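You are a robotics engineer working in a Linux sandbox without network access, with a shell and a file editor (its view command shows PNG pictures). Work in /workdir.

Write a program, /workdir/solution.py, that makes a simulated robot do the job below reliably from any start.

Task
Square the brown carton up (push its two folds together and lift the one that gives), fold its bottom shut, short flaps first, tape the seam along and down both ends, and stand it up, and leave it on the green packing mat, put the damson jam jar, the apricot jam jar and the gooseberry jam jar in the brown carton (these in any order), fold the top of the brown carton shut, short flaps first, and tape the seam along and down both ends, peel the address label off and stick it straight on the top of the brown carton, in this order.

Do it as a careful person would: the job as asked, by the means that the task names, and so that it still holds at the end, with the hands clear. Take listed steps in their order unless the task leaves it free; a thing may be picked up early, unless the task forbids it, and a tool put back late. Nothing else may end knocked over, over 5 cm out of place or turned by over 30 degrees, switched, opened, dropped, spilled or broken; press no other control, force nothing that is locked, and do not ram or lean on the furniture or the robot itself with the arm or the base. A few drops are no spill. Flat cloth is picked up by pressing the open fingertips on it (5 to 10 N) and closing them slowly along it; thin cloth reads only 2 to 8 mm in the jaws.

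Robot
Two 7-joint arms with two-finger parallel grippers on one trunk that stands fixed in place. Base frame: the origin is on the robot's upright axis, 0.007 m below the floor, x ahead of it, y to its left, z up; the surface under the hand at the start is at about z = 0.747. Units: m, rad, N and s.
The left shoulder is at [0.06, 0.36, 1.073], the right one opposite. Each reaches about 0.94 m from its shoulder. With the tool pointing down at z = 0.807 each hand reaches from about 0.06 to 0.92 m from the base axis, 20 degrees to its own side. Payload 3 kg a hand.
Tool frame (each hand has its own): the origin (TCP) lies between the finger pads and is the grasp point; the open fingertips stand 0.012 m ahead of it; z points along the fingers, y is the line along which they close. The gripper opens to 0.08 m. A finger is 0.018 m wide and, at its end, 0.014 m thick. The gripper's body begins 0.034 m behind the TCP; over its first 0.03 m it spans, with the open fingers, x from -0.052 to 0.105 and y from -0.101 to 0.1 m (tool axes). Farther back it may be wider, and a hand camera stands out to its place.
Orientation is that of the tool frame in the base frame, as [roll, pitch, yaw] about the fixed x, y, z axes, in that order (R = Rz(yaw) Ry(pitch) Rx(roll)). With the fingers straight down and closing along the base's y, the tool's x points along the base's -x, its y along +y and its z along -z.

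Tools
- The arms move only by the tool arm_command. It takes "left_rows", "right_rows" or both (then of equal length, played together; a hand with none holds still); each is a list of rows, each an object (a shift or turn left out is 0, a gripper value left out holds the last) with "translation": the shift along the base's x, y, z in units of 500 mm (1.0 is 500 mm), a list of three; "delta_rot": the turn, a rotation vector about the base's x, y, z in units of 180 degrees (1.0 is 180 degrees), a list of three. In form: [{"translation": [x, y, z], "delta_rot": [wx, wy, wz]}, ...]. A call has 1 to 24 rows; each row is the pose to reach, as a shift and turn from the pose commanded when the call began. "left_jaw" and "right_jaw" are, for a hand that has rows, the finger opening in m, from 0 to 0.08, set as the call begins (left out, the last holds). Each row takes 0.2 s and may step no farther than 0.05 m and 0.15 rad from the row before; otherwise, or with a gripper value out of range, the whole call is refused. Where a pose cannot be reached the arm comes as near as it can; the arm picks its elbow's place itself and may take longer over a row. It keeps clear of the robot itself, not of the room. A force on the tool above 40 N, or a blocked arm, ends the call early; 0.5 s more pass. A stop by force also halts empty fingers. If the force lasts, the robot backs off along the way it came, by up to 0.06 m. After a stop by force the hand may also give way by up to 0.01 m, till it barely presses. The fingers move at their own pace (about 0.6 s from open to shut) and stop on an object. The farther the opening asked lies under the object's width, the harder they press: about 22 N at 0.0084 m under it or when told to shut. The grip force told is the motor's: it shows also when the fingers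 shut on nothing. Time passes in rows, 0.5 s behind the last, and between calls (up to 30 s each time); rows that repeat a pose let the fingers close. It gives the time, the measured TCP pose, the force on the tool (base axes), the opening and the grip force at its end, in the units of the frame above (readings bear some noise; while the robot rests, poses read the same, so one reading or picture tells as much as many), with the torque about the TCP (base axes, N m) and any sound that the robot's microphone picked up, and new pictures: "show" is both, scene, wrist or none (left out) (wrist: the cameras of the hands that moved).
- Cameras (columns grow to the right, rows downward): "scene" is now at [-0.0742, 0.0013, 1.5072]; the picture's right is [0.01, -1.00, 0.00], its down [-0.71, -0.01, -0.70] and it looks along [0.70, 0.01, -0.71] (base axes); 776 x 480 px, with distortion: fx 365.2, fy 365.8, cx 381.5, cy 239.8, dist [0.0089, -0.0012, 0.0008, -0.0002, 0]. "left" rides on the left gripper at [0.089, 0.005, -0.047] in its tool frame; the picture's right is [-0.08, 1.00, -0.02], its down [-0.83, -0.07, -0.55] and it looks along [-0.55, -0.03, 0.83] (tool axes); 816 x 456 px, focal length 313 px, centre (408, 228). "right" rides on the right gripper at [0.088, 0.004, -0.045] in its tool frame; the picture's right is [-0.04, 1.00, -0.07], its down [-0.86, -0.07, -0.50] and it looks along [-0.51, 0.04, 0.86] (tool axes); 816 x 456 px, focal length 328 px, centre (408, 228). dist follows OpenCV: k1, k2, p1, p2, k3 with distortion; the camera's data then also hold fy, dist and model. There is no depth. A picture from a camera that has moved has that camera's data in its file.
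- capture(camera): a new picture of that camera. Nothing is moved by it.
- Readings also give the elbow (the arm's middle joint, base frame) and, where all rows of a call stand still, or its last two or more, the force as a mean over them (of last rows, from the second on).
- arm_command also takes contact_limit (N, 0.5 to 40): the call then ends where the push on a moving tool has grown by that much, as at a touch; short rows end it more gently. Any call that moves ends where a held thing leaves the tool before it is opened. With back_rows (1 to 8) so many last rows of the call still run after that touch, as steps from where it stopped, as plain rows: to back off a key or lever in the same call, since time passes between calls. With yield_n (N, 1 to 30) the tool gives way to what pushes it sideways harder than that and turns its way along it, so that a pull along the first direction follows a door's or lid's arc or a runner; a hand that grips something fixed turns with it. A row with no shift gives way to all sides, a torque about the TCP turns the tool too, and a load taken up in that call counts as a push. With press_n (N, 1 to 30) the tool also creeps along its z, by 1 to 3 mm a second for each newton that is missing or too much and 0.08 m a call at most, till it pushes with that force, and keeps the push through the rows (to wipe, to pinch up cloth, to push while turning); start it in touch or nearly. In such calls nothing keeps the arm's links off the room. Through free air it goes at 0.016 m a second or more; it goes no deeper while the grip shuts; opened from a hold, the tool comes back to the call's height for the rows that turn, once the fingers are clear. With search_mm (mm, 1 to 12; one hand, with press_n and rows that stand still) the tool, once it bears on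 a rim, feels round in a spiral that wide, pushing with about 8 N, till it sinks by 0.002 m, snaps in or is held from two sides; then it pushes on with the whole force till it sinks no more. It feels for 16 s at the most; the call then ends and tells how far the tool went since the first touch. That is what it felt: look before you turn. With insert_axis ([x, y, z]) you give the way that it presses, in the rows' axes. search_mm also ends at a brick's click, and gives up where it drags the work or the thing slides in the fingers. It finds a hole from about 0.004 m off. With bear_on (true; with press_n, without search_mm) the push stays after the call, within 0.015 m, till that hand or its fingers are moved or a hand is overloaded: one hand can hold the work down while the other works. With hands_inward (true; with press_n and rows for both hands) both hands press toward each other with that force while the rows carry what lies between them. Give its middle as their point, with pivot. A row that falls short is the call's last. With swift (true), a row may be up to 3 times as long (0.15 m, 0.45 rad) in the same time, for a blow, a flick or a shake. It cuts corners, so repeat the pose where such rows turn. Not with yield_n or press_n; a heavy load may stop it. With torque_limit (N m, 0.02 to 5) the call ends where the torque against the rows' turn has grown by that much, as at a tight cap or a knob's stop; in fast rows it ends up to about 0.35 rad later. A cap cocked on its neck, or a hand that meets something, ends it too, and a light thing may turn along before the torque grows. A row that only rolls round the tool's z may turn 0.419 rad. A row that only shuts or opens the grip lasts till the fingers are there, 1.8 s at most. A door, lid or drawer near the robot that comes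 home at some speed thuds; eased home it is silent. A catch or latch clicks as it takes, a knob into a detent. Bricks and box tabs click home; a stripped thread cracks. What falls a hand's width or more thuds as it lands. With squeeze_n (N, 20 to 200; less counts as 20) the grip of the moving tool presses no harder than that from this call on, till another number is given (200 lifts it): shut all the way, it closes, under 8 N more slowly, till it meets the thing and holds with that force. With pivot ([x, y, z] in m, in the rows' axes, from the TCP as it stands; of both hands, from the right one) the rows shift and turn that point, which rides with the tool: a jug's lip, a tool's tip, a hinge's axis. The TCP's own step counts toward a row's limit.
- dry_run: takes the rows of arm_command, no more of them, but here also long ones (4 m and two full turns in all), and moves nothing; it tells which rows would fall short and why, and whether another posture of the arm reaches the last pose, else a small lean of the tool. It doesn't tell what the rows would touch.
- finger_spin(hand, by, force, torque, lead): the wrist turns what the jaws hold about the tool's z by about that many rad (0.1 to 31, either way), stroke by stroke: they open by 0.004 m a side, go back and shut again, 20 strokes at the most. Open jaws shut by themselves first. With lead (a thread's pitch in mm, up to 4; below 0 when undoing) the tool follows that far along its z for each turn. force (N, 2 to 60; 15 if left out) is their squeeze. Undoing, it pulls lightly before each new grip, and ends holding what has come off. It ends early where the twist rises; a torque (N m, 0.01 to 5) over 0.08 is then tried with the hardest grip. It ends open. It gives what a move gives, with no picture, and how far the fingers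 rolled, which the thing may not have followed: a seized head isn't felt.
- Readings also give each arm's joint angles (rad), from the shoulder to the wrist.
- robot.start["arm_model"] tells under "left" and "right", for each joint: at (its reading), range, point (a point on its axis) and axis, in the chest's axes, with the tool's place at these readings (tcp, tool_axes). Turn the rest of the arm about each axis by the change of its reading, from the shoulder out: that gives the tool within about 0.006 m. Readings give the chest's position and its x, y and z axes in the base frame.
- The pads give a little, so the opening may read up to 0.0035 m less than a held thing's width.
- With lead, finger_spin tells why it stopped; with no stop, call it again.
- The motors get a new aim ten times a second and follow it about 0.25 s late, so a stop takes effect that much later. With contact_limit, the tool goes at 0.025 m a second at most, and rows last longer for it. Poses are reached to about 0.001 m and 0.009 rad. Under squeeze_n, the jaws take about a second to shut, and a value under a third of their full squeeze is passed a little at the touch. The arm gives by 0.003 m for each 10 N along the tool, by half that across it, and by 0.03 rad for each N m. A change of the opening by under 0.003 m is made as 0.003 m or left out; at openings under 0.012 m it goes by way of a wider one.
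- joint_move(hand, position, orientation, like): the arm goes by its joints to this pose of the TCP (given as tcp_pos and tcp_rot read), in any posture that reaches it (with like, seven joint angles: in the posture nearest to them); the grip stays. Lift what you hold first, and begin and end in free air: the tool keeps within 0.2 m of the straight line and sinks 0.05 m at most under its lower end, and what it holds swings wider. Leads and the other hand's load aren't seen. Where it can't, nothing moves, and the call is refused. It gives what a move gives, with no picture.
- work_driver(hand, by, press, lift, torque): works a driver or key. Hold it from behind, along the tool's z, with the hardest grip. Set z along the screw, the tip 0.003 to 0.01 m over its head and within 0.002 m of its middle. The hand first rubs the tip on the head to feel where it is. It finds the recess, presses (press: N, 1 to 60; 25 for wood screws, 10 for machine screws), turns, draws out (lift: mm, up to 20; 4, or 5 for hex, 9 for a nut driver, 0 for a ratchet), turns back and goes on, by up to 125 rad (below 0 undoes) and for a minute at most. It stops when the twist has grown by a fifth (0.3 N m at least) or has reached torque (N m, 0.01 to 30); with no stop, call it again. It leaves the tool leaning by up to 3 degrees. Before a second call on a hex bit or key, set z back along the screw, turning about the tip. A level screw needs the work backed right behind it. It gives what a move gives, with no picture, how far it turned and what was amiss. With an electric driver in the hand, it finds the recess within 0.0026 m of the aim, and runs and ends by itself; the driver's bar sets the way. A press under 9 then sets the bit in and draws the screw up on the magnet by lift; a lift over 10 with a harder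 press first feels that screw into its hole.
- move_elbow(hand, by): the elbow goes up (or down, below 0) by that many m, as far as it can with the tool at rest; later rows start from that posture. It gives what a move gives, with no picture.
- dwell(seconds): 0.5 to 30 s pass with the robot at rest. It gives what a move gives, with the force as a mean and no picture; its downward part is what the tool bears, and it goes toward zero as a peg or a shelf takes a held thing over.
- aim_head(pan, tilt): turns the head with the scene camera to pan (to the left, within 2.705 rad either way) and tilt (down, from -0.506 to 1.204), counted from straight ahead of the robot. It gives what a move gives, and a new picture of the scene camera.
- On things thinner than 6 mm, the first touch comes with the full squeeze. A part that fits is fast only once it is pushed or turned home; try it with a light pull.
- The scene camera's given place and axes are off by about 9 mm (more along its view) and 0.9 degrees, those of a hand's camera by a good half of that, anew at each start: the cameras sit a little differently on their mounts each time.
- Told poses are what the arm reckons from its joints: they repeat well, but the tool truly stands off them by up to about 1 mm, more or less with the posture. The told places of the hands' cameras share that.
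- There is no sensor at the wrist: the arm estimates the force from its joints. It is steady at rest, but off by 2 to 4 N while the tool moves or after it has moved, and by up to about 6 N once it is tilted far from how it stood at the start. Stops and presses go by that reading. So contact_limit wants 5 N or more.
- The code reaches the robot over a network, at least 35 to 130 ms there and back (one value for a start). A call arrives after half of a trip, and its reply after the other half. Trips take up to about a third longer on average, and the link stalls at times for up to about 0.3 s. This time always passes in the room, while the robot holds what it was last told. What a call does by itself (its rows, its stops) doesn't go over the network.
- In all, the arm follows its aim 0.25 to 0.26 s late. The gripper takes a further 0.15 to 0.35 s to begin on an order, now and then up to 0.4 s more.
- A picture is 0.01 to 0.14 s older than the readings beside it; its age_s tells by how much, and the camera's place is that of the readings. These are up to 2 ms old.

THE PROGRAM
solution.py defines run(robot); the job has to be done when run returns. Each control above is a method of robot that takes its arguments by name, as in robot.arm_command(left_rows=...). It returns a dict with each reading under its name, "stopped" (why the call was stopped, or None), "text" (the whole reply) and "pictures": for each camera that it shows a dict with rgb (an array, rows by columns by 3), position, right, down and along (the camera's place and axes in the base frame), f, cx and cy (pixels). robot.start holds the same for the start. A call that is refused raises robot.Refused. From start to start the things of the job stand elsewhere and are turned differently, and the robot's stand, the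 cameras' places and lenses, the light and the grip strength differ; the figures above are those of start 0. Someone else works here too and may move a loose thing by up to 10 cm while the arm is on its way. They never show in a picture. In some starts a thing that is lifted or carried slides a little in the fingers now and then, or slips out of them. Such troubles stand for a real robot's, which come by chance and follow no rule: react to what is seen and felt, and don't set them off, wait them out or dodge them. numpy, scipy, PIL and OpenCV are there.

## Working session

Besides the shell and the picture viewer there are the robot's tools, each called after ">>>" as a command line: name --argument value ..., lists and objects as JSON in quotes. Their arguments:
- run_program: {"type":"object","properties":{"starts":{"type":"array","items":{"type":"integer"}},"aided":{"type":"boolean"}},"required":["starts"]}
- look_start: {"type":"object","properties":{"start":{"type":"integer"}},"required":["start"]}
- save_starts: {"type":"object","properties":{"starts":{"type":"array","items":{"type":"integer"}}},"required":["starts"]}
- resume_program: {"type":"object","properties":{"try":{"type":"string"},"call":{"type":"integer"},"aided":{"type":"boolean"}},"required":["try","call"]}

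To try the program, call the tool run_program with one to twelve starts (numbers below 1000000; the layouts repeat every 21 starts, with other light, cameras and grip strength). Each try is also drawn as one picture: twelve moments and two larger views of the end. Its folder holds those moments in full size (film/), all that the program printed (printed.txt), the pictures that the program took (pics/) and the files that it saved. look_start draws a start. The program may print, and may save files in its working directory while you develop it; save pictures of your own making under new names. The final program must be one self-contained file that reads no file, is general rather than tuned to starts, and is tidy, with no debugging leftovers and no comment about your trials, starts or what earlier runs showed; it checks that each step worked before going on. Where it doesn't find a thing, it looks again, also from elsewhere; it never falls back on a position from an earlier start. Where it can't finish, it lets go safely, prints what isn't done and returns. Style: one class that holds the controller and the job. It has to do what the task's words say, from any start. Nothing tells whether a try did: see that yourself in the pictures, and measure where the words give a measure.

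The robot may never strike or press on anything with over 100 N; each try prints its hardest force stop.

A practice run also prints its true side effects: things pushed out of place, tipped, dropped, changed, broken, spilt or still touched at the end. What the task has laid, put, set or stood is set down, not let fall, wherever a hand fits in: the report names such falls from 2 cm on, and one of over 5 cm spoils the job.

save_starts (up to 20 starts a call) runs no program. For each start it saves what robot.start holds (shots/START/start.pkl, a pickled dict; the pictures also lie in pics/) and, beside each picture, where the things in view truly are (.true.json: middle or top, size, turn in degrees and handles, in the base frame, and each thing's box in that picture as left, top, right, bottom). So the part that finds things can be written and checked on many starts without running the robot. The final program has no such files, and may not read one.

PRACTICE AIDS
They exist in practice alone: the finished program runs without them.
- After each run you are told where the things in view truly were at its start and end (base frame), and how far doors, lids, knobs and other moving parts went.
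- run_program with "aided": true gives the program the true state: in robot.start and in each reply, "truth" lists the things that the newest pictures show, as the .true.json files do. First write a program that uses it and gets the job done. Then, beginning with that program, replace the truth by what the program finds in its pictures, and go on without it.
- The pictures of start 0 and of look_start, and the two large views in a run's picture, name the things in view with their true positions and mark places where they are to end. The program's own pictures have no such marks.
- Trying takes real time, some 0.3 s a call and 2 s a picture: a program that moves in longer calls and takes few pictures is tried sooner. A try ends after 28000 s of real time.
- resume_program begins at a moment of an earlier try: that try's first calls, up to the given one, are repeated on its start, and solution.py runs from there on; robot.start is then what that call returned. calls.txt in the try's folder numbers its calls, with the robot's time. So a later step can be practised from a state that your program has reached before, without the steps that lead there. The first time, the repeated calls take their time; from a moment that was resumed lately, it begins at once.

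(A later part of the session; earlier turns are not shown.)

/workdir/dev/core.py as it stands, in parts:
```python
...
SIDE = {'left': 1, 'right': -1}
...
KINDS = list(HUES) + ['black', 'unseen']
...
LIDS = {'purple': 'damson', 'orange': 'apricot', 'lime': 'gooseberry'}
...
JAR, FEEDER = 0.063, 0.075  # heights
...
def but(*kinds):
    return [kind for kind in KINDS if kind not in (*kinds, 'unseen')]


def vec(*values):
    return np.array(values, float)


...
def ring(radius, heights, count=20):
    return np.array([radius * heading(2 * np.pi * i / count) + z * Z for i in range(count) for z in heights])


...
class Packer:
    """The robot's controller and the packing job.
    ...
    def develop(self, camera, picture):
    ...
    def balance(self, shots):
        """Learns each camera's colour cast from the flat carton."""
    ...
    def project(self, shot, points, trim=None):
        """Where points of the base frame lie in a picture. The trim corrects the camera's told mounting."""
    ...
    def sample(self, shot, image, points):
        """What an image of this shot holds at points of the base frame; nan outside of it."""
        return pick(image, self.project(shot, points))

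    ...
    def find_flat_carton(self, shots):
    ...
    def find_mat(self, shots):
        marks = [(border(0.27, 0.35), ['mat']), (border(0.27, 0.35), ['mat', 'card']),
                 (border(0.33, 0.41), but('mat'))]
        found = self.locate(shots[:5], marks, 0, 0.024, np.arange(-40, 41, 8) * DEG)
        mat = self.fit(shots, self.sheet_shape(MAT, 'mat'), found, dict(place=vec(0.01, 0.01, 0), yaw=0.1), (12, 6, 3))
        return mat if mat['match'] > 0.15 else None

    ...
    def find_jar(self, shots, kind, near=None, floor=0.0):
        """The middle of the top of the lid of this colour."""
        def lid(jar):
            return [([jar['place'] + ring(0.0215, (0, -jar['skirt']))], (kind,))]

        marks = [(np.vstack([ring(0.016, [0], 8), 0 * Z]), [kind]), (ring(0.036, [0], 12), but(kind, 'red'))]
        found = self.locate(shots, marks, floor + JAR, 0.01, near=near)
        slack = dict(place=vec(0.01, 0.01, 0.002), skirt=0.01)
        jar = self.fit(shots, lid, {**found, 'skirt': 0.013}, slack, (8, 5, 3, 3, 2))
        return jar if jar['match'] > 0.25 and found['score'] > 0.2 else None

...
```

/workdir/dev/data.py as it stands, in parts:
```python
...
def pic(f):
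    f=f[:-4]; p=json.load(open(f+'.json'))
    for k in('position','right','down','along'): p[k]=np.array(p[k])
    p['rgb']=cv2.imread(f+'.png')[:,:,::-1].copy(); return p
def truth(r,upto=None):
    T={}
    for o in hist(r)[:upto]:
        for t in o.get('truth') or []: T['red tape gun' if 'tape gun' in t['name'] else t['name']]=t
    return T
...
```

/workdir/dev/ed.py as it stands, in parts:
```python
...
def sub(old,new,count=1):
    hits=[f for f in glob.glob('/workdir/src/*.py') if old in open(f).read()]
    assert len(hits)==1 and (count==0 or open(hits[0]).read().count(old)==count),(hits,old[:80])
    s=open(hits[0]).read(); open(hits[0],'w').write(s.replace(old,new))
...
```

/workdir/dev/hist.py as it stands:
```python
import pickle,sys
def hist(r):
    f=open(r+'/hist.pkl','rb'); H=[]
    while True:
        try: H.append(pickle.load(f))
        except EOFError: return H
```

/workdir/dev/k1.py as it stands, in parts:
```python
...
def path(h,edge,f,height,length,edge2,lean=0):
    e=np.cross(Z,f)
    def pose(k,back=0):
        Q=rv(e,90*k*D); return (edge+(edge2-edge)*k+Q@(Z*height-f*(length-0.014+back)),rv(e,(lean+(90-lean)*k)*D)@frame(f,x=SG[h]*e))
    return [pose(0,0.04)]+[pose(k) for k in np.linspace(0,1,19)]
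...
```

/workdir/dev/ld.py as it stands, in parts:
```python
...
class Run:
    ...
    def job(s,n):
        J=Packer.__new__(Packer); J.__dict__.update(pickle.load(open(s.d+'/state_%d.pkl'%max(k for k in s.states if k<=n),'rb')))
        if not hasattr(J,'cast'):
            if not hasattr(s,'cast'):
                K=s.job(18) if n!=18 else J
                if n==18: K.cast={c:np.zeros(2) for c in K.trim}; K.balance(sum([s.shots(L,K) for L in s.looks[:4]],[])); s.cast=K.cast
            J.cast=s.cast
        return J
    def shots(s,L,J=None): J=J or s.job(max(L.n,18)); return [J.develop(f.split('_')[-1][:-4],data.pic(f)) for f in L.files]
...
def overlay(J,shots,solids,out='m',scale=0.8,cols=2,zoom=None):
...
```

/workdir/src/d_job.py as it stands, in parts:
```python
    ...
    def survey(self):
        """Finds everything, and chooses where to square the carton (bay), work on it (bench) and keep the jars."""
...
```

```bash
cd /workdir && sed -n 330,700p src/d_job.py
```

```text
        return tip(point, axes, 0.0085, -finger * np.sign(axes[:, 1] @ ahead))

    def on_flap(self, out, distance, rim, angle, radius, face):
        cos, sin = np.cos(angle * DEG), np.sin(angle * DEG)
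        return (self.box['place'] + out * distance + Z * rim + radius * (Z * cos - out * sin)
                + face * BOARD / 2 * (out * cos + Z * sin))

    def crease_bottom_long_flaps(self):
        self.move_both(self.flap_pose, (-25, 0.055, 20, 0.06), jaw=0.04)
        self.check_unmoved(*SIDE)
        self.move_both(self.flap_pose, (-25, 0.055, 20))
        way = [(angle, np.interp(angle, (15, 60), (0.052, 0.045)), 20) for angle in (0, 15, 30, 45, 60, 75, 88, 95)]
        self.move_both(self.flap_pose, *way, step=0.008)
        self.wait(10)
        self.box['flaps'][BOTTOM, LONG] = 52 * DEG
        self.move_both(self.flap_pose, *way[:2:-1], (20, 0.09, 20), (0, 0.13, 20), step=0.012)

    def shut_bottom(self):
        def flaps(which):
            return self.box['flaps'][BOTTOM, which].min() / DEG

        def turn_to(goal):
            return self.achieve(lambda: self.slide_to(goal, -Y), lambda: self.is_at(goal, 0.035, 9))

        self.require(self.achieve(lambda: self.tip_up('inverted', np.pi / 2), lambda: self.box['stance'] == 'inverted',
                                  others=['lying']), 'the carton will not stand on its top flaps')
        place = np.minimum(self.bench['place'], (0.665, 1, 1))
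        for _ in range(3):
            self.require(turn_to({'place': place, 'yaw': np.pi / 2}), 'the carton will not turn')
            self.box['flaps'][BOTTOM, SHORT] = 0
            self.achieve(self.crease_bottom_short_flaps, lambda: flaps(SHORT) > 45, loose=BOTTOM)
            self.require(turn_to({'place': place + 0.01 * X, 'yaw': 2 * DEG}), 'the carton will not turn')
            if self.achieve(self.crease_bottom_long_flaps, lambda: flaps(LONG) > 35, tries=2, loose=BOTTOM):
                return
        raise RuntimeError('the bottom flaps will not fold')

    def tumble(self):
        """Takes the inverted carton between both hands and lays it on its far end."""
        start, left = self.box['place'], self.ahead_and_left()[1]
        goal = self.expect('on end', vec(0.7, self.bench['place'][1]), self.box['yaw'])

        def pose(hand, gap, share, above=0.0):
            out, tilt = SIDE[hand] * left, turn(left, share * np.pi / 2)
            hold = start + share * (goal['place'] - start) + tilt @ (0.022 * Z - 0.055 * np.cross(left, Z))
            return tip(hold + (0.074 + gap) * out + above * Z, tilt @ turn(left, -38 * DEG) @ frame(-out, Z))

        for hand in SIDE:
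            self.swing(hand, pose(hand, 0.07, 0, 0.16))
        self.move_both(pose, (0.04, 0, 0.07), jaw=0.04)
        self.check_unmoved(*SIDE)
        self.move_both(pose, (0.015, 0, 0.02), (0.01, 0), step=0.02)
        self.move_both(pose, (-0.006, 0), step=0.005)
        self.move_both(pose, *[(-0.006, k, 0.008 + 0.05 * abs(np.sin(np.pi * k)) ** 0.9) for k in np.linspace(0, 1, 13)],
                       step=0.01, swivel=0.07)
        self.box = goal
        self.move_both(pose, (-0.006, 1), (0.012, 1), step=0.004)
        self.move_both(pose, (0.02, 1, 0.04), (0.08, 1, 0.17), step=0.03)

    def stand_up(self):
        def turn_over():
            if self.box['stance'] == 'inverted':
                self.tumble()
            else:
                self.tip_up('upright', 0.0)

        self.require(self.achieve(turn_over, lambda: self.box['stance'] == 'upright', tries=6,
                                  others=['inverted', 'on end', 'on its side', 'upright']), 'the carton will not stand')
        self.require(self.achieve(lambda: self.slide_to(self.bench, X), lambda: self.is_at(self.bench, 0.012, 4)),
                     'the carton will not slide onto the mat')

    # ------------------------------------------------------------------ taping

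    def gun_pose(self, gun, above=0.0):
        """The hand on the lying gun's handle, leaning back so that the handle's end is propped against it."""
        return posed(gun, HANDLE + above * vec(-0.3, 0, 1)), leaning(-heading(gun['yaw']), 17)

    def take_gun(self):
        def hover(gun):
            self.swing('right', self.gun_pose(gun, 0.16))
            self.move('right', self.gun_pose(gun, 0.1), jaw=0.08)

        self.gun = self.home_in('right', 'tape gun', self.find_gun, self.gun, hover)
        self.move('right', self.gun_pose(self.gun, 0.03), jaw=0.05, step=0.015)
        self.move('right', self.gun_pose(self.gun), step=0.006)
        self.grasp('right', 0.016, 0.028)
        self.shift('right', 0.02 * Z, step=0.005)
        self.move('right', self.gun_pose(self.gun, 0.15), step=0.015)

    def hold_of_gun(self, slip=(0, 0, 0)):
        """The gun's origin and axes in the tool frame, after it slid by (x, z) and drooped in the fingers."""
        axes = leaning(-X, 17).T @ turn(Y, slip[2])
        return axes @ (vec(slip[0], 0, slip[1]) - HANDLE), axes

    def gauge_gun(self):
        """Sees how the gun sits in the hand."""
        shots = self.look('scene', 'left')
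        place, axes = self.pose('right')
        (solids, kinds), = self.gun_shape({'place': 0 * Z, 'yaw': 0})

        def shape(state):
            origin, held = self.hold_of_gun(state['slip'])
            return [([place + (origin + solid @ held.T) @ axes.T for solid in solids], kinds)]

        seen = self.fit(shots, shape, {'slip': np.zeros(3)}, {'slip': vec(0.005, 0.003, 0.1)}, (14, 10, 6, 4, 3, 3))
        return seen['slip'] if seen['match'] > 0.15 else np.zeros(3)

    def roller_pose(self, slip, roller, axes):
        """The tool pose that puts the gun's roller there, with the gun's axes so."""
        origin, held = self.hold_of_gun(slip)
        return roller - axes @ held.T @ (origin + held @ ROLLER), axes @ held.T

    def return_gun(self):
        self.move('right', self.gun_pose(self.gun, 0.15), step=0.03, swivel=0.1)
        self.move('right', moved(self.gun_pose(self.gun), 0.03 * Z), step=0.02)
        self.move('right', self.gun_pose(self.gun), step=0.004)
        self.grip('right', 0.05)
        self.move('right', self.gun_pose(self.gun, 0.17), step=0.02)

    def lay_tape(self, end):
        """Rolls tape up the far end, along the seam and down the near end while the left hand holds the flaps down."""
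        ahead, left = self.ahead_and_left()
        top, leg = self.box['place'] + LID * Z, -0.06 if end == BOTTOM else -0.046
        slip = np.zeros(3)

        def gun(along, height, pitch, aside=0.0):
            nose = ahead * np.cos(pitch * DEG) - Z * np.sin(pitch * DEG)
            return self.roller_pose(slip, top + along * ahead + height * Z - aside * left,
                                    np.column_stack([nose, np.cross(nose, left), -left]))

        def holder(along, aside, height, tilt=42, bearing=28):
            out = turn(Z, -bearing * DEG) @ -ahead
            return tip(top + along * ahead + aside * left + height * Z, leaning(out, tilt), 0.0085)

        def roll(*stages, step=0.004):
            self.move('right', *[gun(*stage) for stage in stages], step=step, swivel=0.06)

        self.move('right', gun(0.1, 0.1, 30, 0.22), step=0.025, swivel=0.1)
        slip = self.gauge_gun()
        self.swing('left', holder(-0.072, 0, 0.11))
        self.check_unmoved('left')
        self.move('left', holder(-0.072, 0, 0.045), jaw=0.07, step=0.01)
        self.move('left', holder(-0.072, 0, -0.007), jaw=0.044, step=0.006)
        self.move('right', gun(0.132, 0.035, 76), gun(0.132, leg, 83), step=0.02, swivel=0.08)
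        roll((0.106, leg, 84))
        roll((0.106, -0.005, 85), (0.103, 0.004, 83), (0.1, 0.008, 80))
        roll((-0.01, 0.009, 79))
        self.box['flaps'][end] = np.pi / 2
        self.move('left', holder(-0.08, 0, 0.04), holder(-0.06, 0.1, 0.05, 30, 70), holder(0.04, 0.055, 0.03, 25, 90),
                  jaw=0.08, step=0.02)
        self.move('left', holder(0.04, 0.05, -0.008, 25, 90), step=0.006)
        roll((-0.1035, 0.009, 65))
        roll((-0.1035, 0.016, 65), (-0.11, 0.016, 30), (-0.124, 0.012, 30), (-0.124, -0.012, 30), step=0.008)
        roll((-0.113, -0.012, 30))
        roll((-0.113, leg, 30))
        roll((-0.145, leg, 30), (-0.15, 0, 30, 0.1), (-0.1, 0.08, 30, 0.2), step=0.012)
        self.shift('left', 0.03 * Z, 0.14 * Z + 0.06 * left - 0.04 * ahead)

    def tape_cover(self):
        """The shares of the far end, the seam and the near end on which tape shows."""
        self.swing('left', (posed(self.box, vec(0.12, 0.08, LID + 0.15)), frame(vec(0.1, -0.4, -1), vec(1, 0.7, 0))))
        shots = self.shots + self.look('left')
        self.stand_by('left')
        return 1, 1, 1

    def tape(self, end):
        for _ in range(3):
            if not self.attempt(self.take_gun):
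                continue
            try:
                self.lay_tape(end)
            except InterruptedError:
                for hand in SIDE:
                    self.attempt(self.shift, hand, 0.05 * Z, vec(0, 0.1 * SIDE[hand], 0.14))
            if 0.012 < self.reply['right_grip_width'] < 0.03:
                self.attempt(self.return_gun)
            self.inspect(loose=end)
            if self.box['flaps'][end, LONG].min() > 78 * DEG and min(self.tape_cover()) > 0.6:
                self.box['flaps'][end] = np.pi / 2
                return
        raise RuntimeError('the tape does not hold')

    # ------------------------------------------------------------------ filling and shutting

    def flare_long_flaps(self):
        def pose(hand, angle, radius=0.05, above=0.0):
            return self.flap_pose(hand, angle, radius, np.interp(angle, (-90, 0), (5, 18)), above, face=-1)

        self.move_both(pose, (18, 0.055, 0.05), jaw=0.08)
        self.check_unmoved(*SIDE)
        self.move_both(pose, (18, 0.055), step=0.02)
        self.move_both(pose, *[(angle,) for angle in range(0, -106, -15)], step=0.008)
        self.wait(5)
        self.box['flaps'][TOP, LONG] = -60 * DEG
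        self.move_both(pose, (-90, 0.05, 0.03), (-60, 0.05, 0.14), step=0.015)

    def hold_far_flap(self):
        ahead, left = self.ahead_and_left()
        pose = posed(self.box, vec(END, -0.03, SHORT_RIM + 0.058)), leaning(-left, 15)
        self.move('right', moved(pose, 0.045 * Z - 0.015 * ahead), jaw=0.06)
        self.check_unmoved('right')
        self.move('right', moved(pose, -0.005 * ahead), pose, step=0.02)
        self.grasp('right', 0.0015, 0.008)

    def flare_near_flap(self):
        pose = partial(self.end_flap_pose, 'left', face=-1, tilt=10, aside=0.015, finger=-0.04)
        self.hold_far_flap()
        self.move('left', pose(-20, 0.055, 0.06), pose(14, 0.055, 0.035), pose(14, 0.055), jaw=0.08)
        self.move('left', *[pose(angle, 0.05) for angle in range(0, -106, -15)], step=0.008)
        self.wait(5)
        self.box['flaps'][TOP, 3] = -60 * DEG
        self.move('left', pose(-90, 0.05, 0.03), pose(-60, 0.05, 0.13), step=0.015)
        self.grip('right', 0.05)
        self.shift('right', vec(-0.01, 0, 0.045), vec(-0.08, -0.08, 0.11), step=0.02)

    def load_jar(self, kind, seat):
        height = JAR + 2 * BOARD
        down = posed(self.box, vec(*seat, height - LID)), leaning(-self.ahead_and_left()[0], 0)
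        self.lift_jar(kind, JAR)
        self.shift('right', 0.08 * Z, step=0.025)
        self.move('right', moved(down, 0.17 * Z), moved(down, 0.11 * Z), step=0.025, swivel=0.1)
        self.move('right', moved(down, 0.01 * Z), step=0.01)
        self.move('right', down, step=0.003)
        self.grip('right', self.reply['right_grip_width'] + 0.011)
        self.shift('right', 0.05 * Z, step=0.01)
        self.shift('right', 0.13 * Z)

    def jar_is_in(self, kind):
        jar = self.find_jar(self.look('right', 'scene'), kind, self.box['place'], 2 * BOARD)
        return jar is not None and clearance(jar['place'][None], self.box, ((-END, END), (-FLANK, FLANK)))[0] < 0

    def fill(self):
        """Bends the top flaps out of the hand's way and sets the jars in."""
        for flare, which in ((self.flare_long_flaps, LONG), (self.flare_near_flap, 3)):
            self.require(self.achieve(flare, lambda: self.box['flaps'][TOP, which].max() < -40 * DEG, loose=TOP),
                         'the top flaps will not open')
        for kind, seat in zip(LIDS, ((-0.06, 0.018), (-0.002, -0.022), (0.046, 0.02))):
            self.require(any(self.attempt(self.load_jar, kind, seat) and self.jar_is_in(kind) for _ in range(4)),
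                         f'the {LIDS[kind]} jar is not in the carton')
            self.inspect(loose=TOP)

    def crease_top(self):
        """Folds the short flaps in and, while the far one is held down, the long flaps over them."""
        near = partial(self.end_flap_pose, 'left', face=1, tilt=20, aside=0.045, finger=-0.054)
        far = partial(self.end_flap_pose, 'right', face=1, tilt=15, aside=0.045, finger=0.04)
        rising = [(-72, 0.06), (-45, 0.056), (-20, 0.052), (0, 0.05)]
        self.hold_far_flap()
        self.move('left', near(-78, 0.085, 0.12), near(-78, 0.085), jaw=0.08)
        self.move('left', *[near(*stage) for stage in rising + [(30, 0.046), (60, 0.04), (75, 0.037), (91, 0.035)]],
                  step=0.008)
        self.grip('right', 0.08)
        self.move('right', *[far(*stage) for stage in ((0, 0.046), (20, 0.046), (45, 0.05), (70, 0.056), (82, 0.06),
                                                       (92, 0.06))], step=0.008)
        for hand in SIDE:
            self.shift(hand, 0.06 * Z, step=0.015)
            self.move(hand, self.flap_pose(hand, -78, 0.085, 10, 0.06), self.flap_pose(hand, -78, 0.085, 10))
            self.move(hand, *[self.flap_pose(hand, angle, radius, np.interp(angle, (-70, 0), (10, 20)))
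                              for angle, radius in rising + [(30, 0.048), (60, 0.045), (75, 0.045), (94, 0.045)]],
                      step=0.008)
        self.wait(10)
        self.box['flaps'][TOP] = vec(47, 70, 47, 70) * DEG
        self.move_both(self.flap_pose, (70, 0.05, 20), (40, 0.05, 20), (0, 0.05, 20, 0.05), (0, 0.05, 20, 0.12), step=0.012)

    def shut_top(self):
        self.require(self.achieve(self.crease_top, lambda: self.box['flaps'][TOP].min() > 30 * DEG, loose=TOP),
                     'the top flaps will not fold')

    # ------------------------------------------------------------------ labelling

    def label_pose(self, thing, along, height, slope):
        """The fingertips, one above the other, sloping down along a label's length.

        The wrist cannot bend straight up from the forearm, so the fingers point a little to one side of it.
        """
        reach = self.label['place'] - SHOULDER * (1, -1, 1)
        off = wrap(self.label['yaw'] - np.arctan2(reach[1], reach[0]))
        side = 1 if off > -8 * DEG else -1
        fingers = heading(thing['yaw']) * np.cos(slope * DEG) - Z * np.sin(slope * DEG)
        axes = frame(fingers, heading(thing['yaw'] + side * np.pi / 2)) @ turn(Y, max(22 * DEG - side * off, 0))
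        return tip(posed(thing, vec(along, 0, height)), axes)

    def peel_label(self):
        def hover(label):
            self.swing('left', self.label_pose(label, -0.06, 0.13, 35))
            self.move('left', self.label_pose(label, -0.05, 0.08, 40), jaw=0.04)

        self.label = self.home_in('left', 'label', self.find_label, self.label, hover)
        pose = partial(self.label_pose, self.label)
        self.move('left', pose(-0.07, 0.02, 30), step=0.02)
        self.move('left', pose(-0.055, 0.007, 30), pose(-0.0275, 0.004, 30), step=0.008)
        self.grip('left', 0.012)
        self.grip('left', 0, squeeze=20)
        self.move('left', pose(-0.008, 0.1, 30), step=0.003)

    def lay_label(self):
        pose = partial(self.label_pose, {**self.box, 'place': posed(self.box, vec(0, 0.035, LID))})
        self.move('left', moved(self.aim['left'], 0.05 * Z), pose(0.008, 0.12, 50), pose(0.008, 0.075, 50),
                  step=0.015, swivel=0.07)
        self.move('left', pose(0.005, 0.056, 50), pose(-0.01, 0.038, 50), pose(-0.02, 0.021, 50), step=0.004)
        self.grip('left', 0.02)
        self.move('left', pose(-0.03, 0.03, 50), pose(-0.04, 0.05, 50), step=0.003)
        self.move('left', pose(-0.04, 0.16, 50), step=0.015)

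    def find_stuck_label(self):
        marks = [(patch(0.07, 0.044, 3), ['white']), (border(0.11, 0.08), but('white'))]
        found = self.locate(self.shots, marks, 2 * LID, 0.012, np.arange(-90, 90, 12) * DEG, self.box['place'])
        label = self.fit(self.shots, self.sheet_shape(LABEL, 'white'), found, dict(place=vec(0.01, 0.01, 0), yaw=0.1),
                         (10, 6, 4, 3, 3))
        return label if label['match'] > 0.4 else None

    def stick_label(self):
        for _ in range(3):
            if self.attempt(self.peel_label):
                self.attempt(self.lay_label)
            self.inspect()
            label = self.find_stuck_label()
            if label:
                break
        else:
            raise RuntimeError('the label is not on the carton')
        axes = leaning(self.ahead_and_left()[1], 20)
        self.move('left', tip(label['place'] + 0.03 * Z, axes), jaw=0)
        for spot in posed(label, grid((0, 0.028, -0.028), (0, 0.018, -0.018), [0])):
            self.move('left', *[tip(spot + height * Z, axes) for height in (0.008, -0.005, -0.005, 0.008)], step=0.007)
        self.shift('left', 0.14 * Z)
        self.inspect()
        label = self.find_stuck_label()
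        self.require(label and abs(wrap(label['yaw'] - self.box['yaw'], np.pi)) < 10 * DEG, 'the label is askew')

    # ------------------------------------------------------------------ the job

    def steps(self):
        return [('make room', self.make_room), ('square the carton up', self.square_up),
                ('fold its bottom shut', self.shut_bottom), ('tape its bottom', partial(self.tape, BOTTOM)),
                ('stand it on the mat', self.stand_up), ('put the jars in', self.fill),
                ('fold its top shut', self.shut_top), ('tape its top', partial(self.tape, TOP)),
                ('stick the label on', self.stick_label)]

    def work(self):
        steps = self.steps()
        for index, (_, step) in enumerate(steps):
            try:
                step()
            except (RuntimeError, InterruptedError) as trouble:
                self.let_go()
                print(f'Not done ({trouble}):', ', '.join(name for name, _ in steps[index:]))
                return
        print('The carton is packed, taped and labelled.')


def run(robot):
    Packer(robot).work()
```

```bash
cd /workdir && cat dev/build.py dev/wrap.py dev/ld.py dev/ed.py dev/sum.sh dev/t_jar.py; ls runs | tail -20; ls dev
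```

```text
#!/usr/bin/env python3
"""build.py [final] | [first=N last=N state=run/call extra=file]"""
import sys,base64,glob,py_compile,os
os.chdir('/workdir')
a=dict(x.split('=') if '=' in x else (x,1) for x in sys.argv[1:])
core=''.join(open(f).read() for f in sorted(glob.glob('src/*.py')))
open('dev/core.py','w').write(core)
if 'final' not in a:
    st='';n0=0
    if 'state' in a:
        r,n=a['state'].split('/'); n0=int(n); st=base64.b64encode(open(glob.glob('runs/%s*/state_%s.pkl'%(r,n))[0],'rb').read()).decode()
    core+='\nFIRST,LAST,N0,STATE=%s,%s,%d,%r\n'%(a.get('first',0),a.get('last',None),int(a.get('n0',n0)),st)+open('dev/wrap.py').read()
    if 'extra' in a: core+=open(a['extra']).read()
open('solution.py','w').write(core); py_compile.compile('solution.py',doraise=True); os.system('date'); print(core.count('\n'),'lines')

# ================= development harness =================
import pickle, sys, time, traceback, base64
np.set_printoptions(precision=3, suppress=True, linewidth=200)
LOG=open('log.txt','w')
def log(*a): print(*a,file=LOG,flush=True)
def _pivots(th):
    u=vec(-np.cos(th),np.sin(th),0); n=vec(-np.sin(th),-np.cos(th),0); P={}
    for e,g in(('top',1),('bottom',-1)):
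        P['front '+e]=(vec(0,-0.0718,0.048*g),-g*X); P['back '+e]=(vec(0,-0.0682,0.048*g)+0.14*u,g*X)
        P['right '+e]=(vec(-0.1,-0.07,0.0443*g)+0.07*u+0.0018*n,g*u); P['left '+e]=(vec(0.1,-0.07,0.0443*g)+0.07*u-0.0018*n,-g*u)
    return P
class Tap:
    def __init__(s,robot):
        s.r=robot; s.Refused=robot.Refused; s.n=N0; s.T={}; s.fresh=set(); s.t=0; s.cpu=time.process_time()
        s.start=robot.start
        if 'left_tcp_pos' not in s.start: s.start=s.dwell(seconds=0.5)
    def __getattr__(s,name):
        def call(**kw):
            f=sys._getframe(1); chain=[]
            while f:
                n=f.f_code.co_name
                if n not in('order','glide','move','shift','move_both','attempt','achieve','<lambda>','<listcomp>','<genexpr>','work','run','<module>','step') and f.f_globals is globals(): chain.append((n,f.f_lineno))
                f=f.f_back
            who='<'.join(n for n,_ in chain[:2])+(':%d'%chain[0][1] if chain else '')
            try: o=getattr(s.r,name)(**kw)
            except s.Refused as e:
                log('  !! REFUSED',who,name,kw.get('hand'),np.round(kw.get('position',0),3),str(e)[:200]); raise
            s.n+=1
            if name!='capture': s.fresh=set()
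            else:
                for t in o.get('truth') or []: s.T[t['name']]=t; s.fresh.add(t['name'])
            with open('hist.pkl','ab') as f: pickle.dump({**{k:v for k,v in o.items() if k!='pictures'},'who':who,'call':name,'n':s.n},f)
            cpu=time.process_time()-s.cpu; s.cpu+=cpu
            if name not in('capture',) and not who.startswith('look'):
                hs=[h for h in SIDE if h+'_rows' in kw or kw.get('hand')==h or name=='dwell']
                ex=[l for l in o['text'].split('\n') if not l.startswith(('t:','left_','right_','chest','head pan','stops so far')) and 'joints allow' not in l and 'as was asked' not in l]
                log(s.n,'t%.0f'%o['t'],who,*['%s%s F%s w%.4f'%(h[0].upper(),np.array(o[h+'_tcp_pos']),np.round(o[h+'_wrist_force']).astype(int),o[h+'_grip_width']) for h in hs],*(['!']+ex if ex else []),'cpu %.0f'%cpu if cpu>3 else '')
            return o
        return call
KEYS=('trim','cast','table','felt','jars','spots','box','mat','gun','label','bay','bench')
class Dev(Packer):
    def truebox(s):
        r=s.robot; th=None
        for n,f in(('left',lambda a:a),('right',lambda a:a),('back',lambda a:180-a)):
            if 'brown carton %s wall'%n in r.fresh: th=f(r.T['brown carton %s wall'%n]['now'])*DEG
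        if th is None: th=getattr(s,'th',np.pi/2)
        s.th=th; A=[];B=[]
        for k,(p,ax) in _pivots(th).items():
            n='brown carton '+k+' flap'
            if n in r.fresh:
                t=r.T[n]
                for e in(-0.05,0.05): A.append(p+e*ax); B.append(vec(*t['pivot'])+e*vec(*t['axis']))
        if len(A)<6: return
        A=np.array(A);B=np.array(B); R,e=Rotation.align_vectors(B-B.mean(0),A-A.mean(0)); R=R.as_matrix()
        o=B.mean(0)-R@A.mean(0)
        c=o+R@(vec(0,-0.0736,0) if s.box['stance']=='lying' else vec(-0.07*np.cos(th),0.07*np.sin(th)-0.07,0))
        Q=Rotation.from_matrix(R@STANCES[s.box['stance']][0].T).as_euler('xyz')/DEG
        fl=[[r.T['brown carton %s %s flap'%(w,e)]['now'] if 'brown carton %s %s flap'%(w,e) in r.fresh else np.nan for w in('front','left','back','right')] for e in('bottom','top')]
        log('   TRUE err',((s.box['place']-c)*1000).round(1),'rpy',Q.round(1),'ang %.1f'%(th/DEG),np.round(fl).ravel())
    def show(s,tag):
        b=s.box
        log(s.robot.n,'== %s'%tag,b['stance'],b['place'],'yaw %.1f ang %.1f'%(b['yaw']/DEG,b['angle']/DEG),(b['flaps']/DEG).round().ravel(),'match %.2f'%b.get('match',0))
        s.truebox()
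    def save(s):
        pickle.dump({k:getattr(s,k) for k in KEYS},open('state_%d.pkl'%s.robot.n,'wb'))
    def inspect(s,*a,**k):
        Packer.inspect(s,*a,**k); s.show('inspect'); s.save()
    def survey(s):
        Packer.survey(s); s.show('survey')
        for k in('mat','gun','label','bay','bench'): log('   ',k,getattr(s,k)['place'],'%.1f'%(getattr(s,k)['yaw']/DEG),'%.2f'%getattr(s,k).get('match',0))
        log('    jars',[j['place'] for j in s.jars.values()],'spots',list(s.spots.values()))
        s.save()
    def calibrate(s,doubt):
        if s.overview: return Packer.calibrate(s,doubt)
    def feel_table(s):
        Packer.feel_table(s); log('   felt',s.felt,'true',s.robot.T.get('green packing mat',{}).get('top'))
    def gauge_gun(s):
        o=Packer.gauge_gun(s); log('   slip',o); return o
    def home_in(s,hand,name,*a):
        o=Packer.home_in(s,hand,name,*a)
        log('   homed',name,o['place'],'%.1f %.2f'%(o.get('yaw',0)/DEG,o['match']),[(t.get('centre',t.get('top')),t.get('yaw')) for n,t in s.robot.T.items() if name.split()[0] in n and n in s.robot.fresh and 'feeder' not in n]); return o
    def attempt(s,action,*a):
        def act(*a):
            try: action(*a)
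            except InterruptedError as e: log(s.robot.n,'!! SNAG',str(e)[:200]); raise
        return Packer.attempt(s,act,*a)
    def steps(s):
        def wrapped(i,name,f):
            def step():
                log(s.robot.n,'#### STEP',i,name); s.save()
                try: f()
                except Exception as e: log('#### FAILED',traceback.format_exc()[-600:]); raise
            return name,step
        return [wrapped(i,*st) for i,st in enumerate(Packer.steps(s))][FIRST:LAST]
def run(robot):
    d=Dev(Tap(robot))
    if STATE: d.__dict__.update(pickle.loads(base64.b64decode(STATE)))
    if 'custom' in globals(): custom(d)
    else: d.work()
    log(d.robot.n,'#### END t%.0f cpu %.0f'%(d.reply['t'],time.process_time()))
"""from ld import *: R=Run('049_start8'); R.looks = [(n, who, files, truth)], R.job(n) = Packer with the state before call n, R.shots(look), R.true(look,box)"""
import sys,os,glob,pickle,time,numpy as np,cv2
sys.path.insert(0,'/workdir/dev')
import data
from hist import hist
exec(''.join(open(f).read() for f in sorted(glob.glob('/workdir/src/*.py'))))
_w=open('/workdir/dev/wrap.py').read(); exec(_w[_w.index('def _pivots'):_w.index('class Tap')])
np.set_printoptions(precision=3,suppress=True,linewidth=200)
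class Run:
    def __init__(s,r):
        s.d=r if r.startswith('/') else '/workdir/runs/'+r; s.name=os.path.basename(s.d); s.H=hist(s.d); s.looks=[]
        fs=iter(sorted([f for f in glob.glob(s.d+'/pics/*.png') if '/000_' not in f],key=lambda f:int(os.path.basename(f).split('_')[0]))); new=True; last=None
        for o in s.H:
            if o['call']!='capture': new=True; last=o; continue
            if new: s.looks.append(SimpleNamespace(who=o['who'].split(':')[0].split('<')[-1],files=[],T={},reply=last)); new=False
            L=s.looks[-1]; L.n=o['n']; L.files.append(next(fs)); L.T.update({t['name']:t for t in o.get('truth') or []})
        s.states=sorted(int(f.split('_')[-1][:-4]) for f in glob.glob(s.d+'/state_*.pkl'))
    def look(s,n): return [L for L in s.looks if L.n>=n][0]
    def job(s,n):
        J=Packer.__new__(Packer); J.__dict__.update(pickle.load(open(s.d+'/state_%d.pkl'%max(k for k in s.states if k<=n),'rb')))
        if not hasattr(J,'cast'):
            if not hasattr(s,'cast'):
                K=s.job(18) if n!=18 else J
                if n==18: K.cast={c:np.zeros(2) for c in K.trim}; K.balance(sum([s.shots(L,K) for L in s.looks[:4]],[])); s.cast=K.cast
            J.cast=s.cast
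        return J
    def shots(s,L,J=None): J=J or s.job(max(L.n,18)); return [J.develop(f.split('_')[-1][:-4],data.pic(f)) for f in L.files]
    def true(s,L,J):
        T=L.T; th=np.pi/2; A=[];B=[]
        for n,f in(('left',lambda a:a),('right',lambda a:a),('back',lambda a:180-a)):
            if 'brown carton %s wall'%n in T: th=f(T['brown carton %s wall'%n]['now'])*DEG
        for k,(p,ax) in _pivots(th).items():
            t=T.get('brown carton '+k+' flap')
            if t:
                for e in(-0.05,0.05): A.append(p+e*ax); B.append(vec(*t['pivot'])+e*vec(*t['axis']))
        if len(A)<6: return None
        A=np.array(A);B=np.array(B); R=Rotation.align_vectors(B-B.mean(0),A-A.mean(0))[0].as_matrix(); o=B.mean(0)-R@A.mean(0)
        st=max(STANCES,key=lambda k:(R@STANCES[k][0].T)[2,2]+0.01*(k==J.box['stance']))
        c=o+R@(vec(0,-0.0736,0) if st=='lying' else vec(-0.07*np.cos(th),0.07*np.sin(th)-0.07,0))
        fl=[[T.get('brown carton %s %s flap'%(w,e),{}).get('now',np.nan) for w in('front','left','back','right')] for e in('bottom','top')]
        return dict(stance=st,place=c,yaw=Rotation.from_matrix(R@STANCES[st][0].T).as_euler('xyz')[2],angle=th,flaps=np.array(fl)*DEG)
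def overlay(J,shots,solids,out='m',scale=0.8,cols=2,zoom=None):
    ims=[]
    for sh in shots:
        im=cv2.resize(np.uint8(sh.rgb[...,::-1].clip(0,255)),None,fx=2,fy=2,interpolation=cv2.INTER_CUBIC)
        for S in solids:
            cv2.polylines(im,[cv2.convexHull(np.int32((J.project(sh,S)+.25)*2))],True,(255,0,255),1)
        if zoom is not None:
            c=J.project(sh,zoom[0])*2; im=cv2.getRectSubPix(im,(2*zoom[1],2*zoom[2]),tuple(map(float,c)))
        ims.append(cv2.resize(im,None,fx=scale/2,fy=scale/2,interpolation=cv2.INTER_AREA))
    return tile(ims,cols,out)
def tile(ims,cols,out='m'):
    if out is None: return ims
    h=max(i.shape[0] for i in ims); w=max(i.shape[1] for i in ims); M=np.zeros(((len(ims)+cols-1)//cols*h,cols*w,3),np.uint8)
    for k,i in enumerate(ims): M[k//cols*h:k//cols*h+i.shape[0],k%cols*w:k%cols*w+i.shape[1]]=i
    cv2.imwrite('/workdir/pics/%s.png'%out,M)
import glob
def sub(old,new,count=1):
    hits=[f for f in glob.glob('/workdir/src/*.py') if old in open(f).read()]
    assert len(hits)==1 and (count==0 or open(hits[0]).read().count(old)==count),(hits,old[:80])
    s=open(hits[0]).read(); open(hits[0],'w').write(s.replace(old,new))
def fn(name,new):
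    """replace the whole method `name` (with its decorator) by text"""
    import re
    for f in glob.glob('/workdir/src/*.py'):
        s=open(f).read(); m=re.search(r'(    @staticmethod\n)?    def %s\(.*?(?=\n    def |\n    @|\n    # ---|\n\ndef |\Z)'%name,s,re.S)
        if m: open(f,'w').write(s[:m.start()]+(new.strip('\n')+'\n' if new.strip() else '')+s[m.end()+(0 if new.strip() else 1):]); return
    raise KeyError(name)
#!/bin/bash
# sum.sh run... : key lines of logs
for r in "$@"; do for d in /workdir/runs/$r; do echo "--- $(basename $d)"; grep -E "${P:-==|TRUE|!|####|felt|slip|cover}" $d/log.txt | sed -E 's/ +/ /g; s/\. / /g; s/; the commanded.*//' | cut -c1-${W:-170}; done; done
from ld import *
for r in sys.argv[1:]:
  for d in sorted(glob.glob('/workdir/runs/'+r)):
    R=Run(d); out=[]
    for L in R.looks:
        if L.who not in('home_in','jar_is_in'): continue
        p=vec(*L.reply['right_tcp_pos']); ts=[(np.linalg.norm(vec(*t['centre'])[:2]-p[:2]),k,t) for k,n in LIDS.items() for a,t in L.T.items() if n in a]
        if not ts or min(ts)[0]>0.04 or 'right' not in L.files[0]: continue
        _,k,t=min(ts); J=R.job(L.n); sh=R.shots(L,J); j=J.find_jar(sh,k) if L.who=='home_in' else J.find_jar(sh,k,J.box['place'],2*BOARD)
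        print(R.name,L.n,k,None if j is None else (((j['place']-t['centre'])*1000).round(1),'%.2f %.2f'%(j['score'],j['match'])))
047_start50
047_start51
047_start52
048_start53
048_start54
048_start55
048_start56
048_start57
048_start58
048_start59
048_start60
048_start61
048_start62
049_start0
049_start20
049_start8
050_start0
050_start14
050_start20
050_start8
__pycache__
a_head0.py
b_see0.py
build.py
cal.pkl
core.py
data.py
e1.py
e2.py
e3.py
e4.py
e5.py
e6.py
e7.py
e8.py
e9.py
ed.py
go.sh
hist.py
k1.py
k2.py
kin2.py
lay.pkl
lay.py
ld.py
lib0.py
lib1.py
mock.py
mont.py
mq.py
off.py
plot.py
prim.py
see.sh
sum.sh
t_box.py
t_jar.py
track.py
v1.py
v2.py
v3.py
v4.py
v5.py
v6.py
v7.py
vt.py
wrap.py
```

```bash
cd /workdir/dev && cat data.py && cat > /tmp/a.py <<'E'
from ld import *
R=Run('050_start14'); print(R.states,[(L.n,L.who) for L in R.looks])
J=R.job(R.states[1]); sh=sum([R.shots(L,J) for L in R.looks[:4]],[])
print(J.cast, J.mat)
T={}
for L in R.looks[:4]: T.update(L.T)
for k,n in LIDS.items():
    t=[t for a,t in T.items() if n in a][0]; c=vec(*t['centre']); c[2]=J.table+JAR
    print(k,c,J.find_jar(sh,k))
    for s in sh:
        h=J.sample(s,s.hue,c+ring(0.012,[0],6)); 
        if np.isfinite(h).all(): print('  ',s.camera,np.median(h,0),[KINDS[i] for i in [s.kind[int(v),int(u)] for u,v in J.project(s,c+ring(0.012,[0],4))]])
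overlay(J,sh[:4],[])
E
python /tmp/a.py 2>&1 || (cp /tmp/a.py ./_a.py && python _a.py)
```

```text
import sys,glob,json,pickle,numpy as np,cv2
sys.path.insert(0,'/workdir/dev')
from hist import hist
np.set_printoptions(precision=4, suppress=True, linewidth=200)
def pic(f):
    f=f[:-4]; p=json.load(open(f+'.json'))
    for k in('position','right','down','along'): p[k]=np.array(p[k])
    p['rgb']=cv2.imread(f+'.png')[:,:,::-1].copy(); return p
def truth(r,upto=None):
    T={}
    for o in hist(r)[:upto]:
        for t in o.get('truth') or []: T['red tape gun' if 'tape gun' in t['name'] else t['name']]=t
    return T
RUNS=sorted(glob.glob('/workdir/runs/04[78]_*'))
def survey(r):
    fs=[f for f in sorted(glob.glob(r+'/pics/*.png'))]
    return [(f.split('_')[-1][:-4],pic(f)) for f in fs]
Traceback (most recent call last):
  File "/tmp/a.py", line 1, in <module>
    from ld import *
ModuleNotFoundError: No module named 'ld'
[0, 54] [(6, 'tour'), (10, 'tour'), (14, 'tour'), (18, 'tour'), (24, 'tour'), (28, 'tour'), (32, 'tour'), (36, 'tour'), (42, 'tour'), (46, 'tour'), (50, 'tour'), (54, 'tour'), (59, 'home_in'), (72, 'home_in'), (85, 'home_in'), (96, 'tour'), (100, 'tour'), (104, 'tour'), (108, 'tour'), (114, 'tour'), (118, 'tour'), (122, 'tour'), (126, 'tour'), (131, 'home_in'), (142, 'tour'), (146, 'tour'), (150, 'tour'), (154, 'tour'), (160, 'tour'), (164, 'tour'), (168, 'tour'), (172, 'tour'), (177, 'home_in'), (188, 'tour'), (192, 'tour'), (196, 'tour'), (200, 'tour'), (206, 'tour'), (210, 'tour'), (214, 'tour'), (218, 'tour'), (229, 'home_in'), (240, 'tour'), (244, 'tour'), (248, 'tour'), (252, 'tour'), (258, 'tour'), (262, 'tour'), (266, 'tour'), (270, 'tour'), (281, 'home_in'), (292, 'tour'), (296, 'tour'), (300, 'tour'), (304, 'tour'), (310, 'tour'), (314, 'tour'),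 (318, 'tour'), (322, 'tour'), (328, 'tour'), (332, 'tour'), (336, 'tour'), (340, 'tour'), (351, 'home_in'), (362, 'tour'), (366, 'tour'), (370, 'tour'), (374, 'tour'), (380, 'tour'), (384, 'tour'), (388, 'tour'), (392, 'tour'), (398, 'tour'), (402, 'tour'), (406, 'tour'), (410, 'tour')]
{'scene': array([-0.172, -0.011]), 'left': array([-0.026, -0.054]), 'right': array([-0.054, -0.119])} {'place': array([0.743, 0.029, 0.748]), 'yaw': np.float64(0.10234598899582587), 'score': np.float64(0.5566027195504839), 'match': np.float64(0.5704088254380273)}
purple [ 0.662 -0.191  0.811] {'place': array([ 0.663, -0.192,  0.809]), 'yaw': np.float64(0.0), 'score': np.float64(0.7424126422267078), 'skirt': np.float64(0.02114221748377261), 'match': np.float64(0.7178423236514523)}
   scene [ 0.351 -0.508] ['purple', 'purple', 'purple', 'purple']
   right [ 0.399 -0.543] ['purple', 'purple', 'purple', 'purple']
   left [ 0.177 -0.179] ['white', 'white', 'purple', 'purple']
   right [ 0.393 -0.509] ['purple', 'purple', 'purple', 'purple']
   right [ 0.301 -0.399] ['purple', 'purple', 'purple', 'purple']
   left [ 0.181 -0.237] ['purple', 'purple', 'purple', 'purple']
   right [ 0.353 -0.48 ] ['purple', 'purple', 'purple', 'purple']
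orange [ 0.66  -0.336  0.811] None
   scene [0.39  0.329] ['card', 'card', 'card', 'card']
   right [0.535 0.807] ['orange', 'orange', 'orange', 'orange']
   right [0.295 0.228] ['card', 'card', 'card', 'card']
   right [0.47  0.632] ['orange', 'orange', 'orange', 'orange']
   left [0.155 0.235] ['card', 'card', 'card', 'card']
lime [ 0.853 -0.18   0.811] {'place': array([ 0.854, -0.18 ,  0.809]), 'yaw': np.float64(0.0), 'score': np.float64(0.5009334253652883), 'skirt': np.float64(0.0217272387426304), 'match': np.float64(0.6017316017316018)}
   scene [-0.386  0.302] ['mat', 'mat', 'lime', 'mat']
   left [0.025 0.055] ['white', 'white', 'white', 'white']
   right [-0.418  0.5  ] ['lime', 'lime', 'lime', 'lime']
   left [0.013 0.053] ['white', 'white', 'white', 'white']
   right [-0.424  0.492] ['lime', 'lime', 'lime', 'lime']
   right [-0.43   0.505] ['lime', 'lime', 'lime', 'lime']
   left [-0.108  0.105] ['white', 'white', 'white', 'white']
   right [-0.429  0.512] ['lime', 'lime', 'lime', 'lime']
```

View /workdir/pics/m.png

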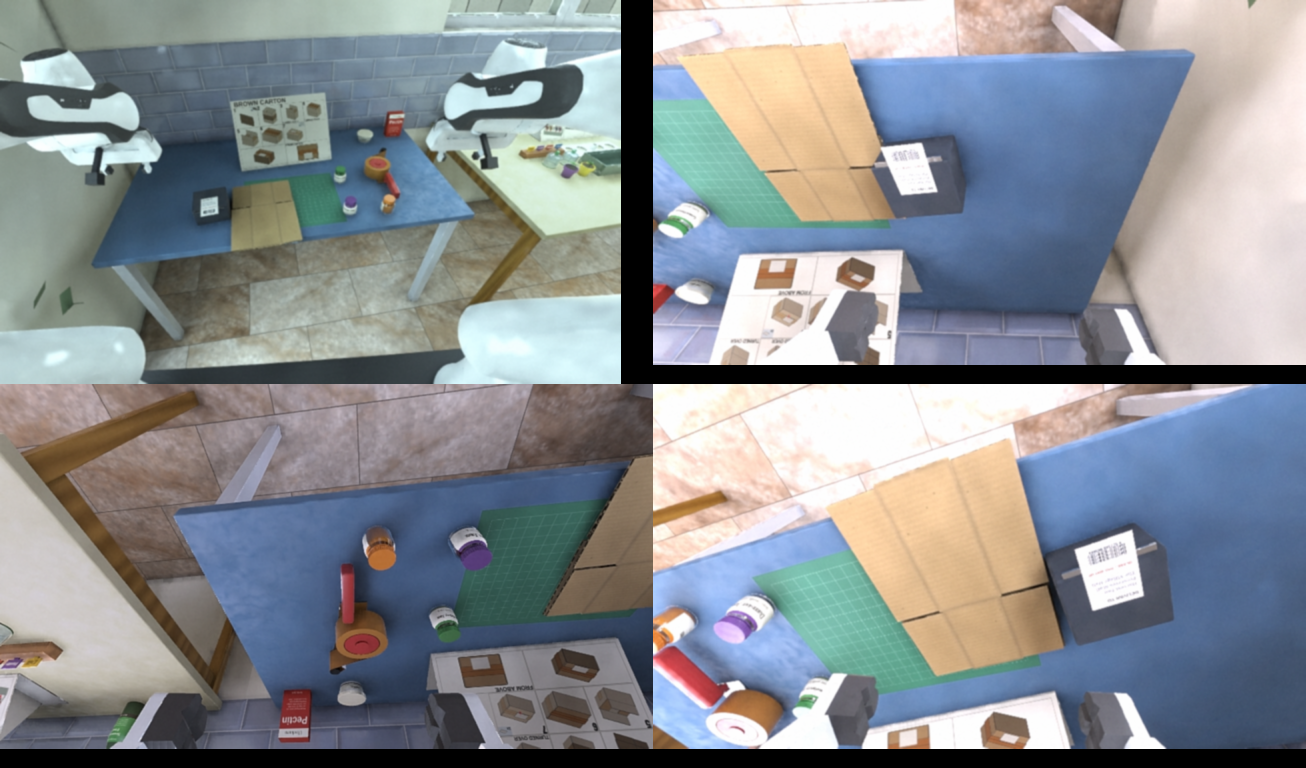

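```bash
cd /workdir/dev && cat > t_sur.py <<'E'
"""offline survey test: t_sur.py [fresh] [what=jars,gun,label] ; calibration cached in sur/*.pkl"""
from ld import *
import warnings; warnings.simplefilter('ignore')
from multiprocessing import Pool
os.makedirs('sur',exist_ok=True)
def load(r,fresh=False):
    name=os.path.basename(r); J=Packer.__new__(Packer)
    J.trim={c:np.zeros(6) for c in('scene',*SIDE)}; J.cast={c:np.zeros(2) for c in J.trim}; J.table=0.74
    if name[:3] in('047','048'):
        P=[p for p in data.survey(r)]; P=P[-9:] if len(P)<=12 else P[3:12]; T=data.truth(r)
    else:
        R=Run(r); P=[(f.split('_')[-1][:-4],data.pic(f)) for L in R.looks[:4] for f in L.files]; T={}
        for L in R.looks[:4]: T.update(L.T)
    f='sur/%s.pkl'%name
    if os.path.exists(f) and not fresh:
        J.__dict__.update(pickle.load(open(f,'rb'))); sh=[J.develop(*p) for p in P]
    else:
        sh=[J.develop(*p) for p in P]; J.box=J.find_flat_carton(sh); J.balance(sh); J.mat=J.find_mat(sh)
        pickle.dump({k:getattr(J,k) for k in('trim','cast','table','box','mat')},open(f,'wb'))
    return J,sh,T
def one(r):
    J,sh,T=load(r,'fresh' in sys.argv); out=[os.path.basename(r)]
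    for k,n in LIDS.items():
        t=[t for a,t in T.items() if n in a]; j=J.find_jar(sh,k)
        out.append('%s NONE'%k if j is None else '%s %s %.2f %.2f'%(k[0],((j['place']-t[0]['centre'])[:2]*1000).round().astype(int) if t else j['place'],j['score'],j['match']))
    return ' | '.join(out)
RUNS=data.RUNS+[r for r in sorted(glob.glob('/workdir/runs/*')) if int(os.path.basename(r)[:3])>=49 and os.path.exists(r+'/state_0.pkl')]
if __name__=='__main__':
    cv2.setNumThreads(1)
    with Pool(2) as p:
        for o in p.imap(one,RUNS): print(o,flush=True)
E
ls ../runs/047_start50/pics/*.png | xargs -n1 basename | tr '\n' ' '; cat e9.py | head -30
python - <<'E'
import sys; sys.path.insert(0,'/workdir/dev')
from ed import *
sub("(ring(0.036, [0], 12), but(kind, 'red'))]","(ring(0.036, [0], 12), but(kind, 'red', 'white'))]")
E
```

```text
000_left.png 000_right.png 000_scene.png 003_left.png 003_right.png 003_scene.png 004_left.png 004_right.png 005_left.png 005_right.png 007_left.png 007_right.png def vpose(h,x,y,z,az,t):
    o=hd(SG[h]*az*D); return V(x,SG[h]*y,z),frame(-Z*np.cos(t*D)-o*np.sin(t*D),x=o)
VIEWS=[(0.5,0.42,1.1,180,10),(0.56,0.19,1.02,165,0),(0.68,0.24,1.03,30,-15),(0.64,0.24,1.08,90,15)]
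def run(robot):
    s=Job(robot)
    for h in SG: s.jm(h,*vpose(h,*VIEWS[0]))
    for i,v in enumerate(VIEWS): s.both(vpose,[v,v],show='wrist' if i else 'both')
```

```bash
cd /workdir/dev && export OMP_NUM_THREADS=1 OPENBLAS_NUM_THREADS=1 && time python t_sur.py
```

```text
047_start42 | p [0 0] 0.46 0.80 | o [-1  1] 0.56 0.72 | l [0 0] 0.54 0.68
047_start43 | p [ 0 -1] 0.63 0.72 | o [0 0] 0.68 0.76 | l [-3  0] 0.47 0.54
047_start44 | p [ 0 -1] 0.77 0.69 | o [0 0] 0.50 0.63 | l [-2  0] 0.51 0.75
047_start45 | p [-1 -1] 0.80 0.70 | o [ 0 -1] 0.40 0.72 | l [ 1 -1] 0.56 0.73
047_start46 | p [0 0] 0.71 0.73 | o [1 0] 0.47 0.61 | l [0 0] 0.53 0.70
047_start47 | p [-1  0] 0.57 0.66 | o [-1 -1] 0.53 0.72 | l [0 0] 0.69 0.70
047_start48 | p [ 1 -1] 0.55 0.75 | o [0 0] 0.58 0.66 | l [ 0 -1] 0.47 0.62
047_start49 | p [ 0 -1] 0.71 0.75 | o [0 0] 0.61 0.70 | l [-2 -1] 0.45 0.41
047_start50 | p [-3  1] 0.53 0.64 | o [-2  0] 0.69 0.68 | l [-1 -1] 0.46 0.69
047_start51 | p [0 0] 0.59 0.79 | o [-1 -1] 0.67 0.74 | l [ 0 -1] 0.62 0.69
047_start52 | p [-1 -1] 0.75 0.77 | o [-1 -1] 0.61 0.71 | l [-2 -1] 0.58 0.53
048_start53 | p [0 1] 0.66 0.62 | o [0 0] 0.56 0.73 | l [-1  0] 0.55 0.62
048_start54 | p [-1  0] 0.76 0.67 | o [-1  0] 0.54 0.62 | l [-3  0] 0.58 0.59
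048_start55 | p [0 0] 0.67 0.67 | o [-1  0] 0.75 0.76 | l [ 0 -1] 0.68 0.68
048_start56 | p [0 0] 0.81 0.79 | o [1 2] 0.53 0.61 | l [0 0] 0.45 0.59
048_start57 | p [ 0 -1] 0.67 0.80 | o [0 0] 0.44 0.67 | l [-1 -1] 0.51 0.71
048_start58 | p [0 0] 0.46 0.75 | o [ 0 -1] 0.49 0.67 | l [1 0] 0.30 0.46
048_start59 | p [0 1] 0.67 0.73 | o [0 1] 0.50 0.66 | l [-1  0] 0.44 0.51
048_start60 | p [ 0 -1] 0.79 0.75 | o [1 0] 0.62 0.74 | l [1 1] 0.56 0.63
048_start61 | p [-1  0] 0.56 0.67 | o [-1  0] 0.49 0.68 | l [-1  0] 0.44 0.60
048_start62 | p [ 0 -1] 0.50 0.73 | o [1 0] 0.47 0.68 | l [ 1 -1] 0.46 0.72
049_start0 | p [0 0] 0.38 0.64 | o [-1  1] 0.47 0.61 | l [-1 -1] 0.60 0.70
049_start20 | p [-1  0] 0.60 0.62 | o [ 0 -1] 0.61 0.72 | l [0 0] 0.59 0.78
049_start8 | p [-4  0] 0.44 0.70 | o [-1  0] 0.65 0.65 | l [1 0] 0.47 0.63
050_start0 | p [0 0] 0.39 0.64 | o [-1  1] 0.49 0.62 | l [ 0 -1] 0.60 0.70
050_start14 | p [ 1 -1] 0.69 0.72 | orange NONE | l [1 0] 0.44 0.60
050_start20 | p [-1  0] 0.60 0.61 | o [ 0 -1] 0.61 0.75 | l [ 0 -1] 0.60 0.75
050_start8 | p [-2  0] 0.46 0.60 | o [-1  0] 0.65 0.66 | l [ 1 -1] 0.48 0.64
real	1m12.887s
user	2m19.666s
sys	0m2.199s
```

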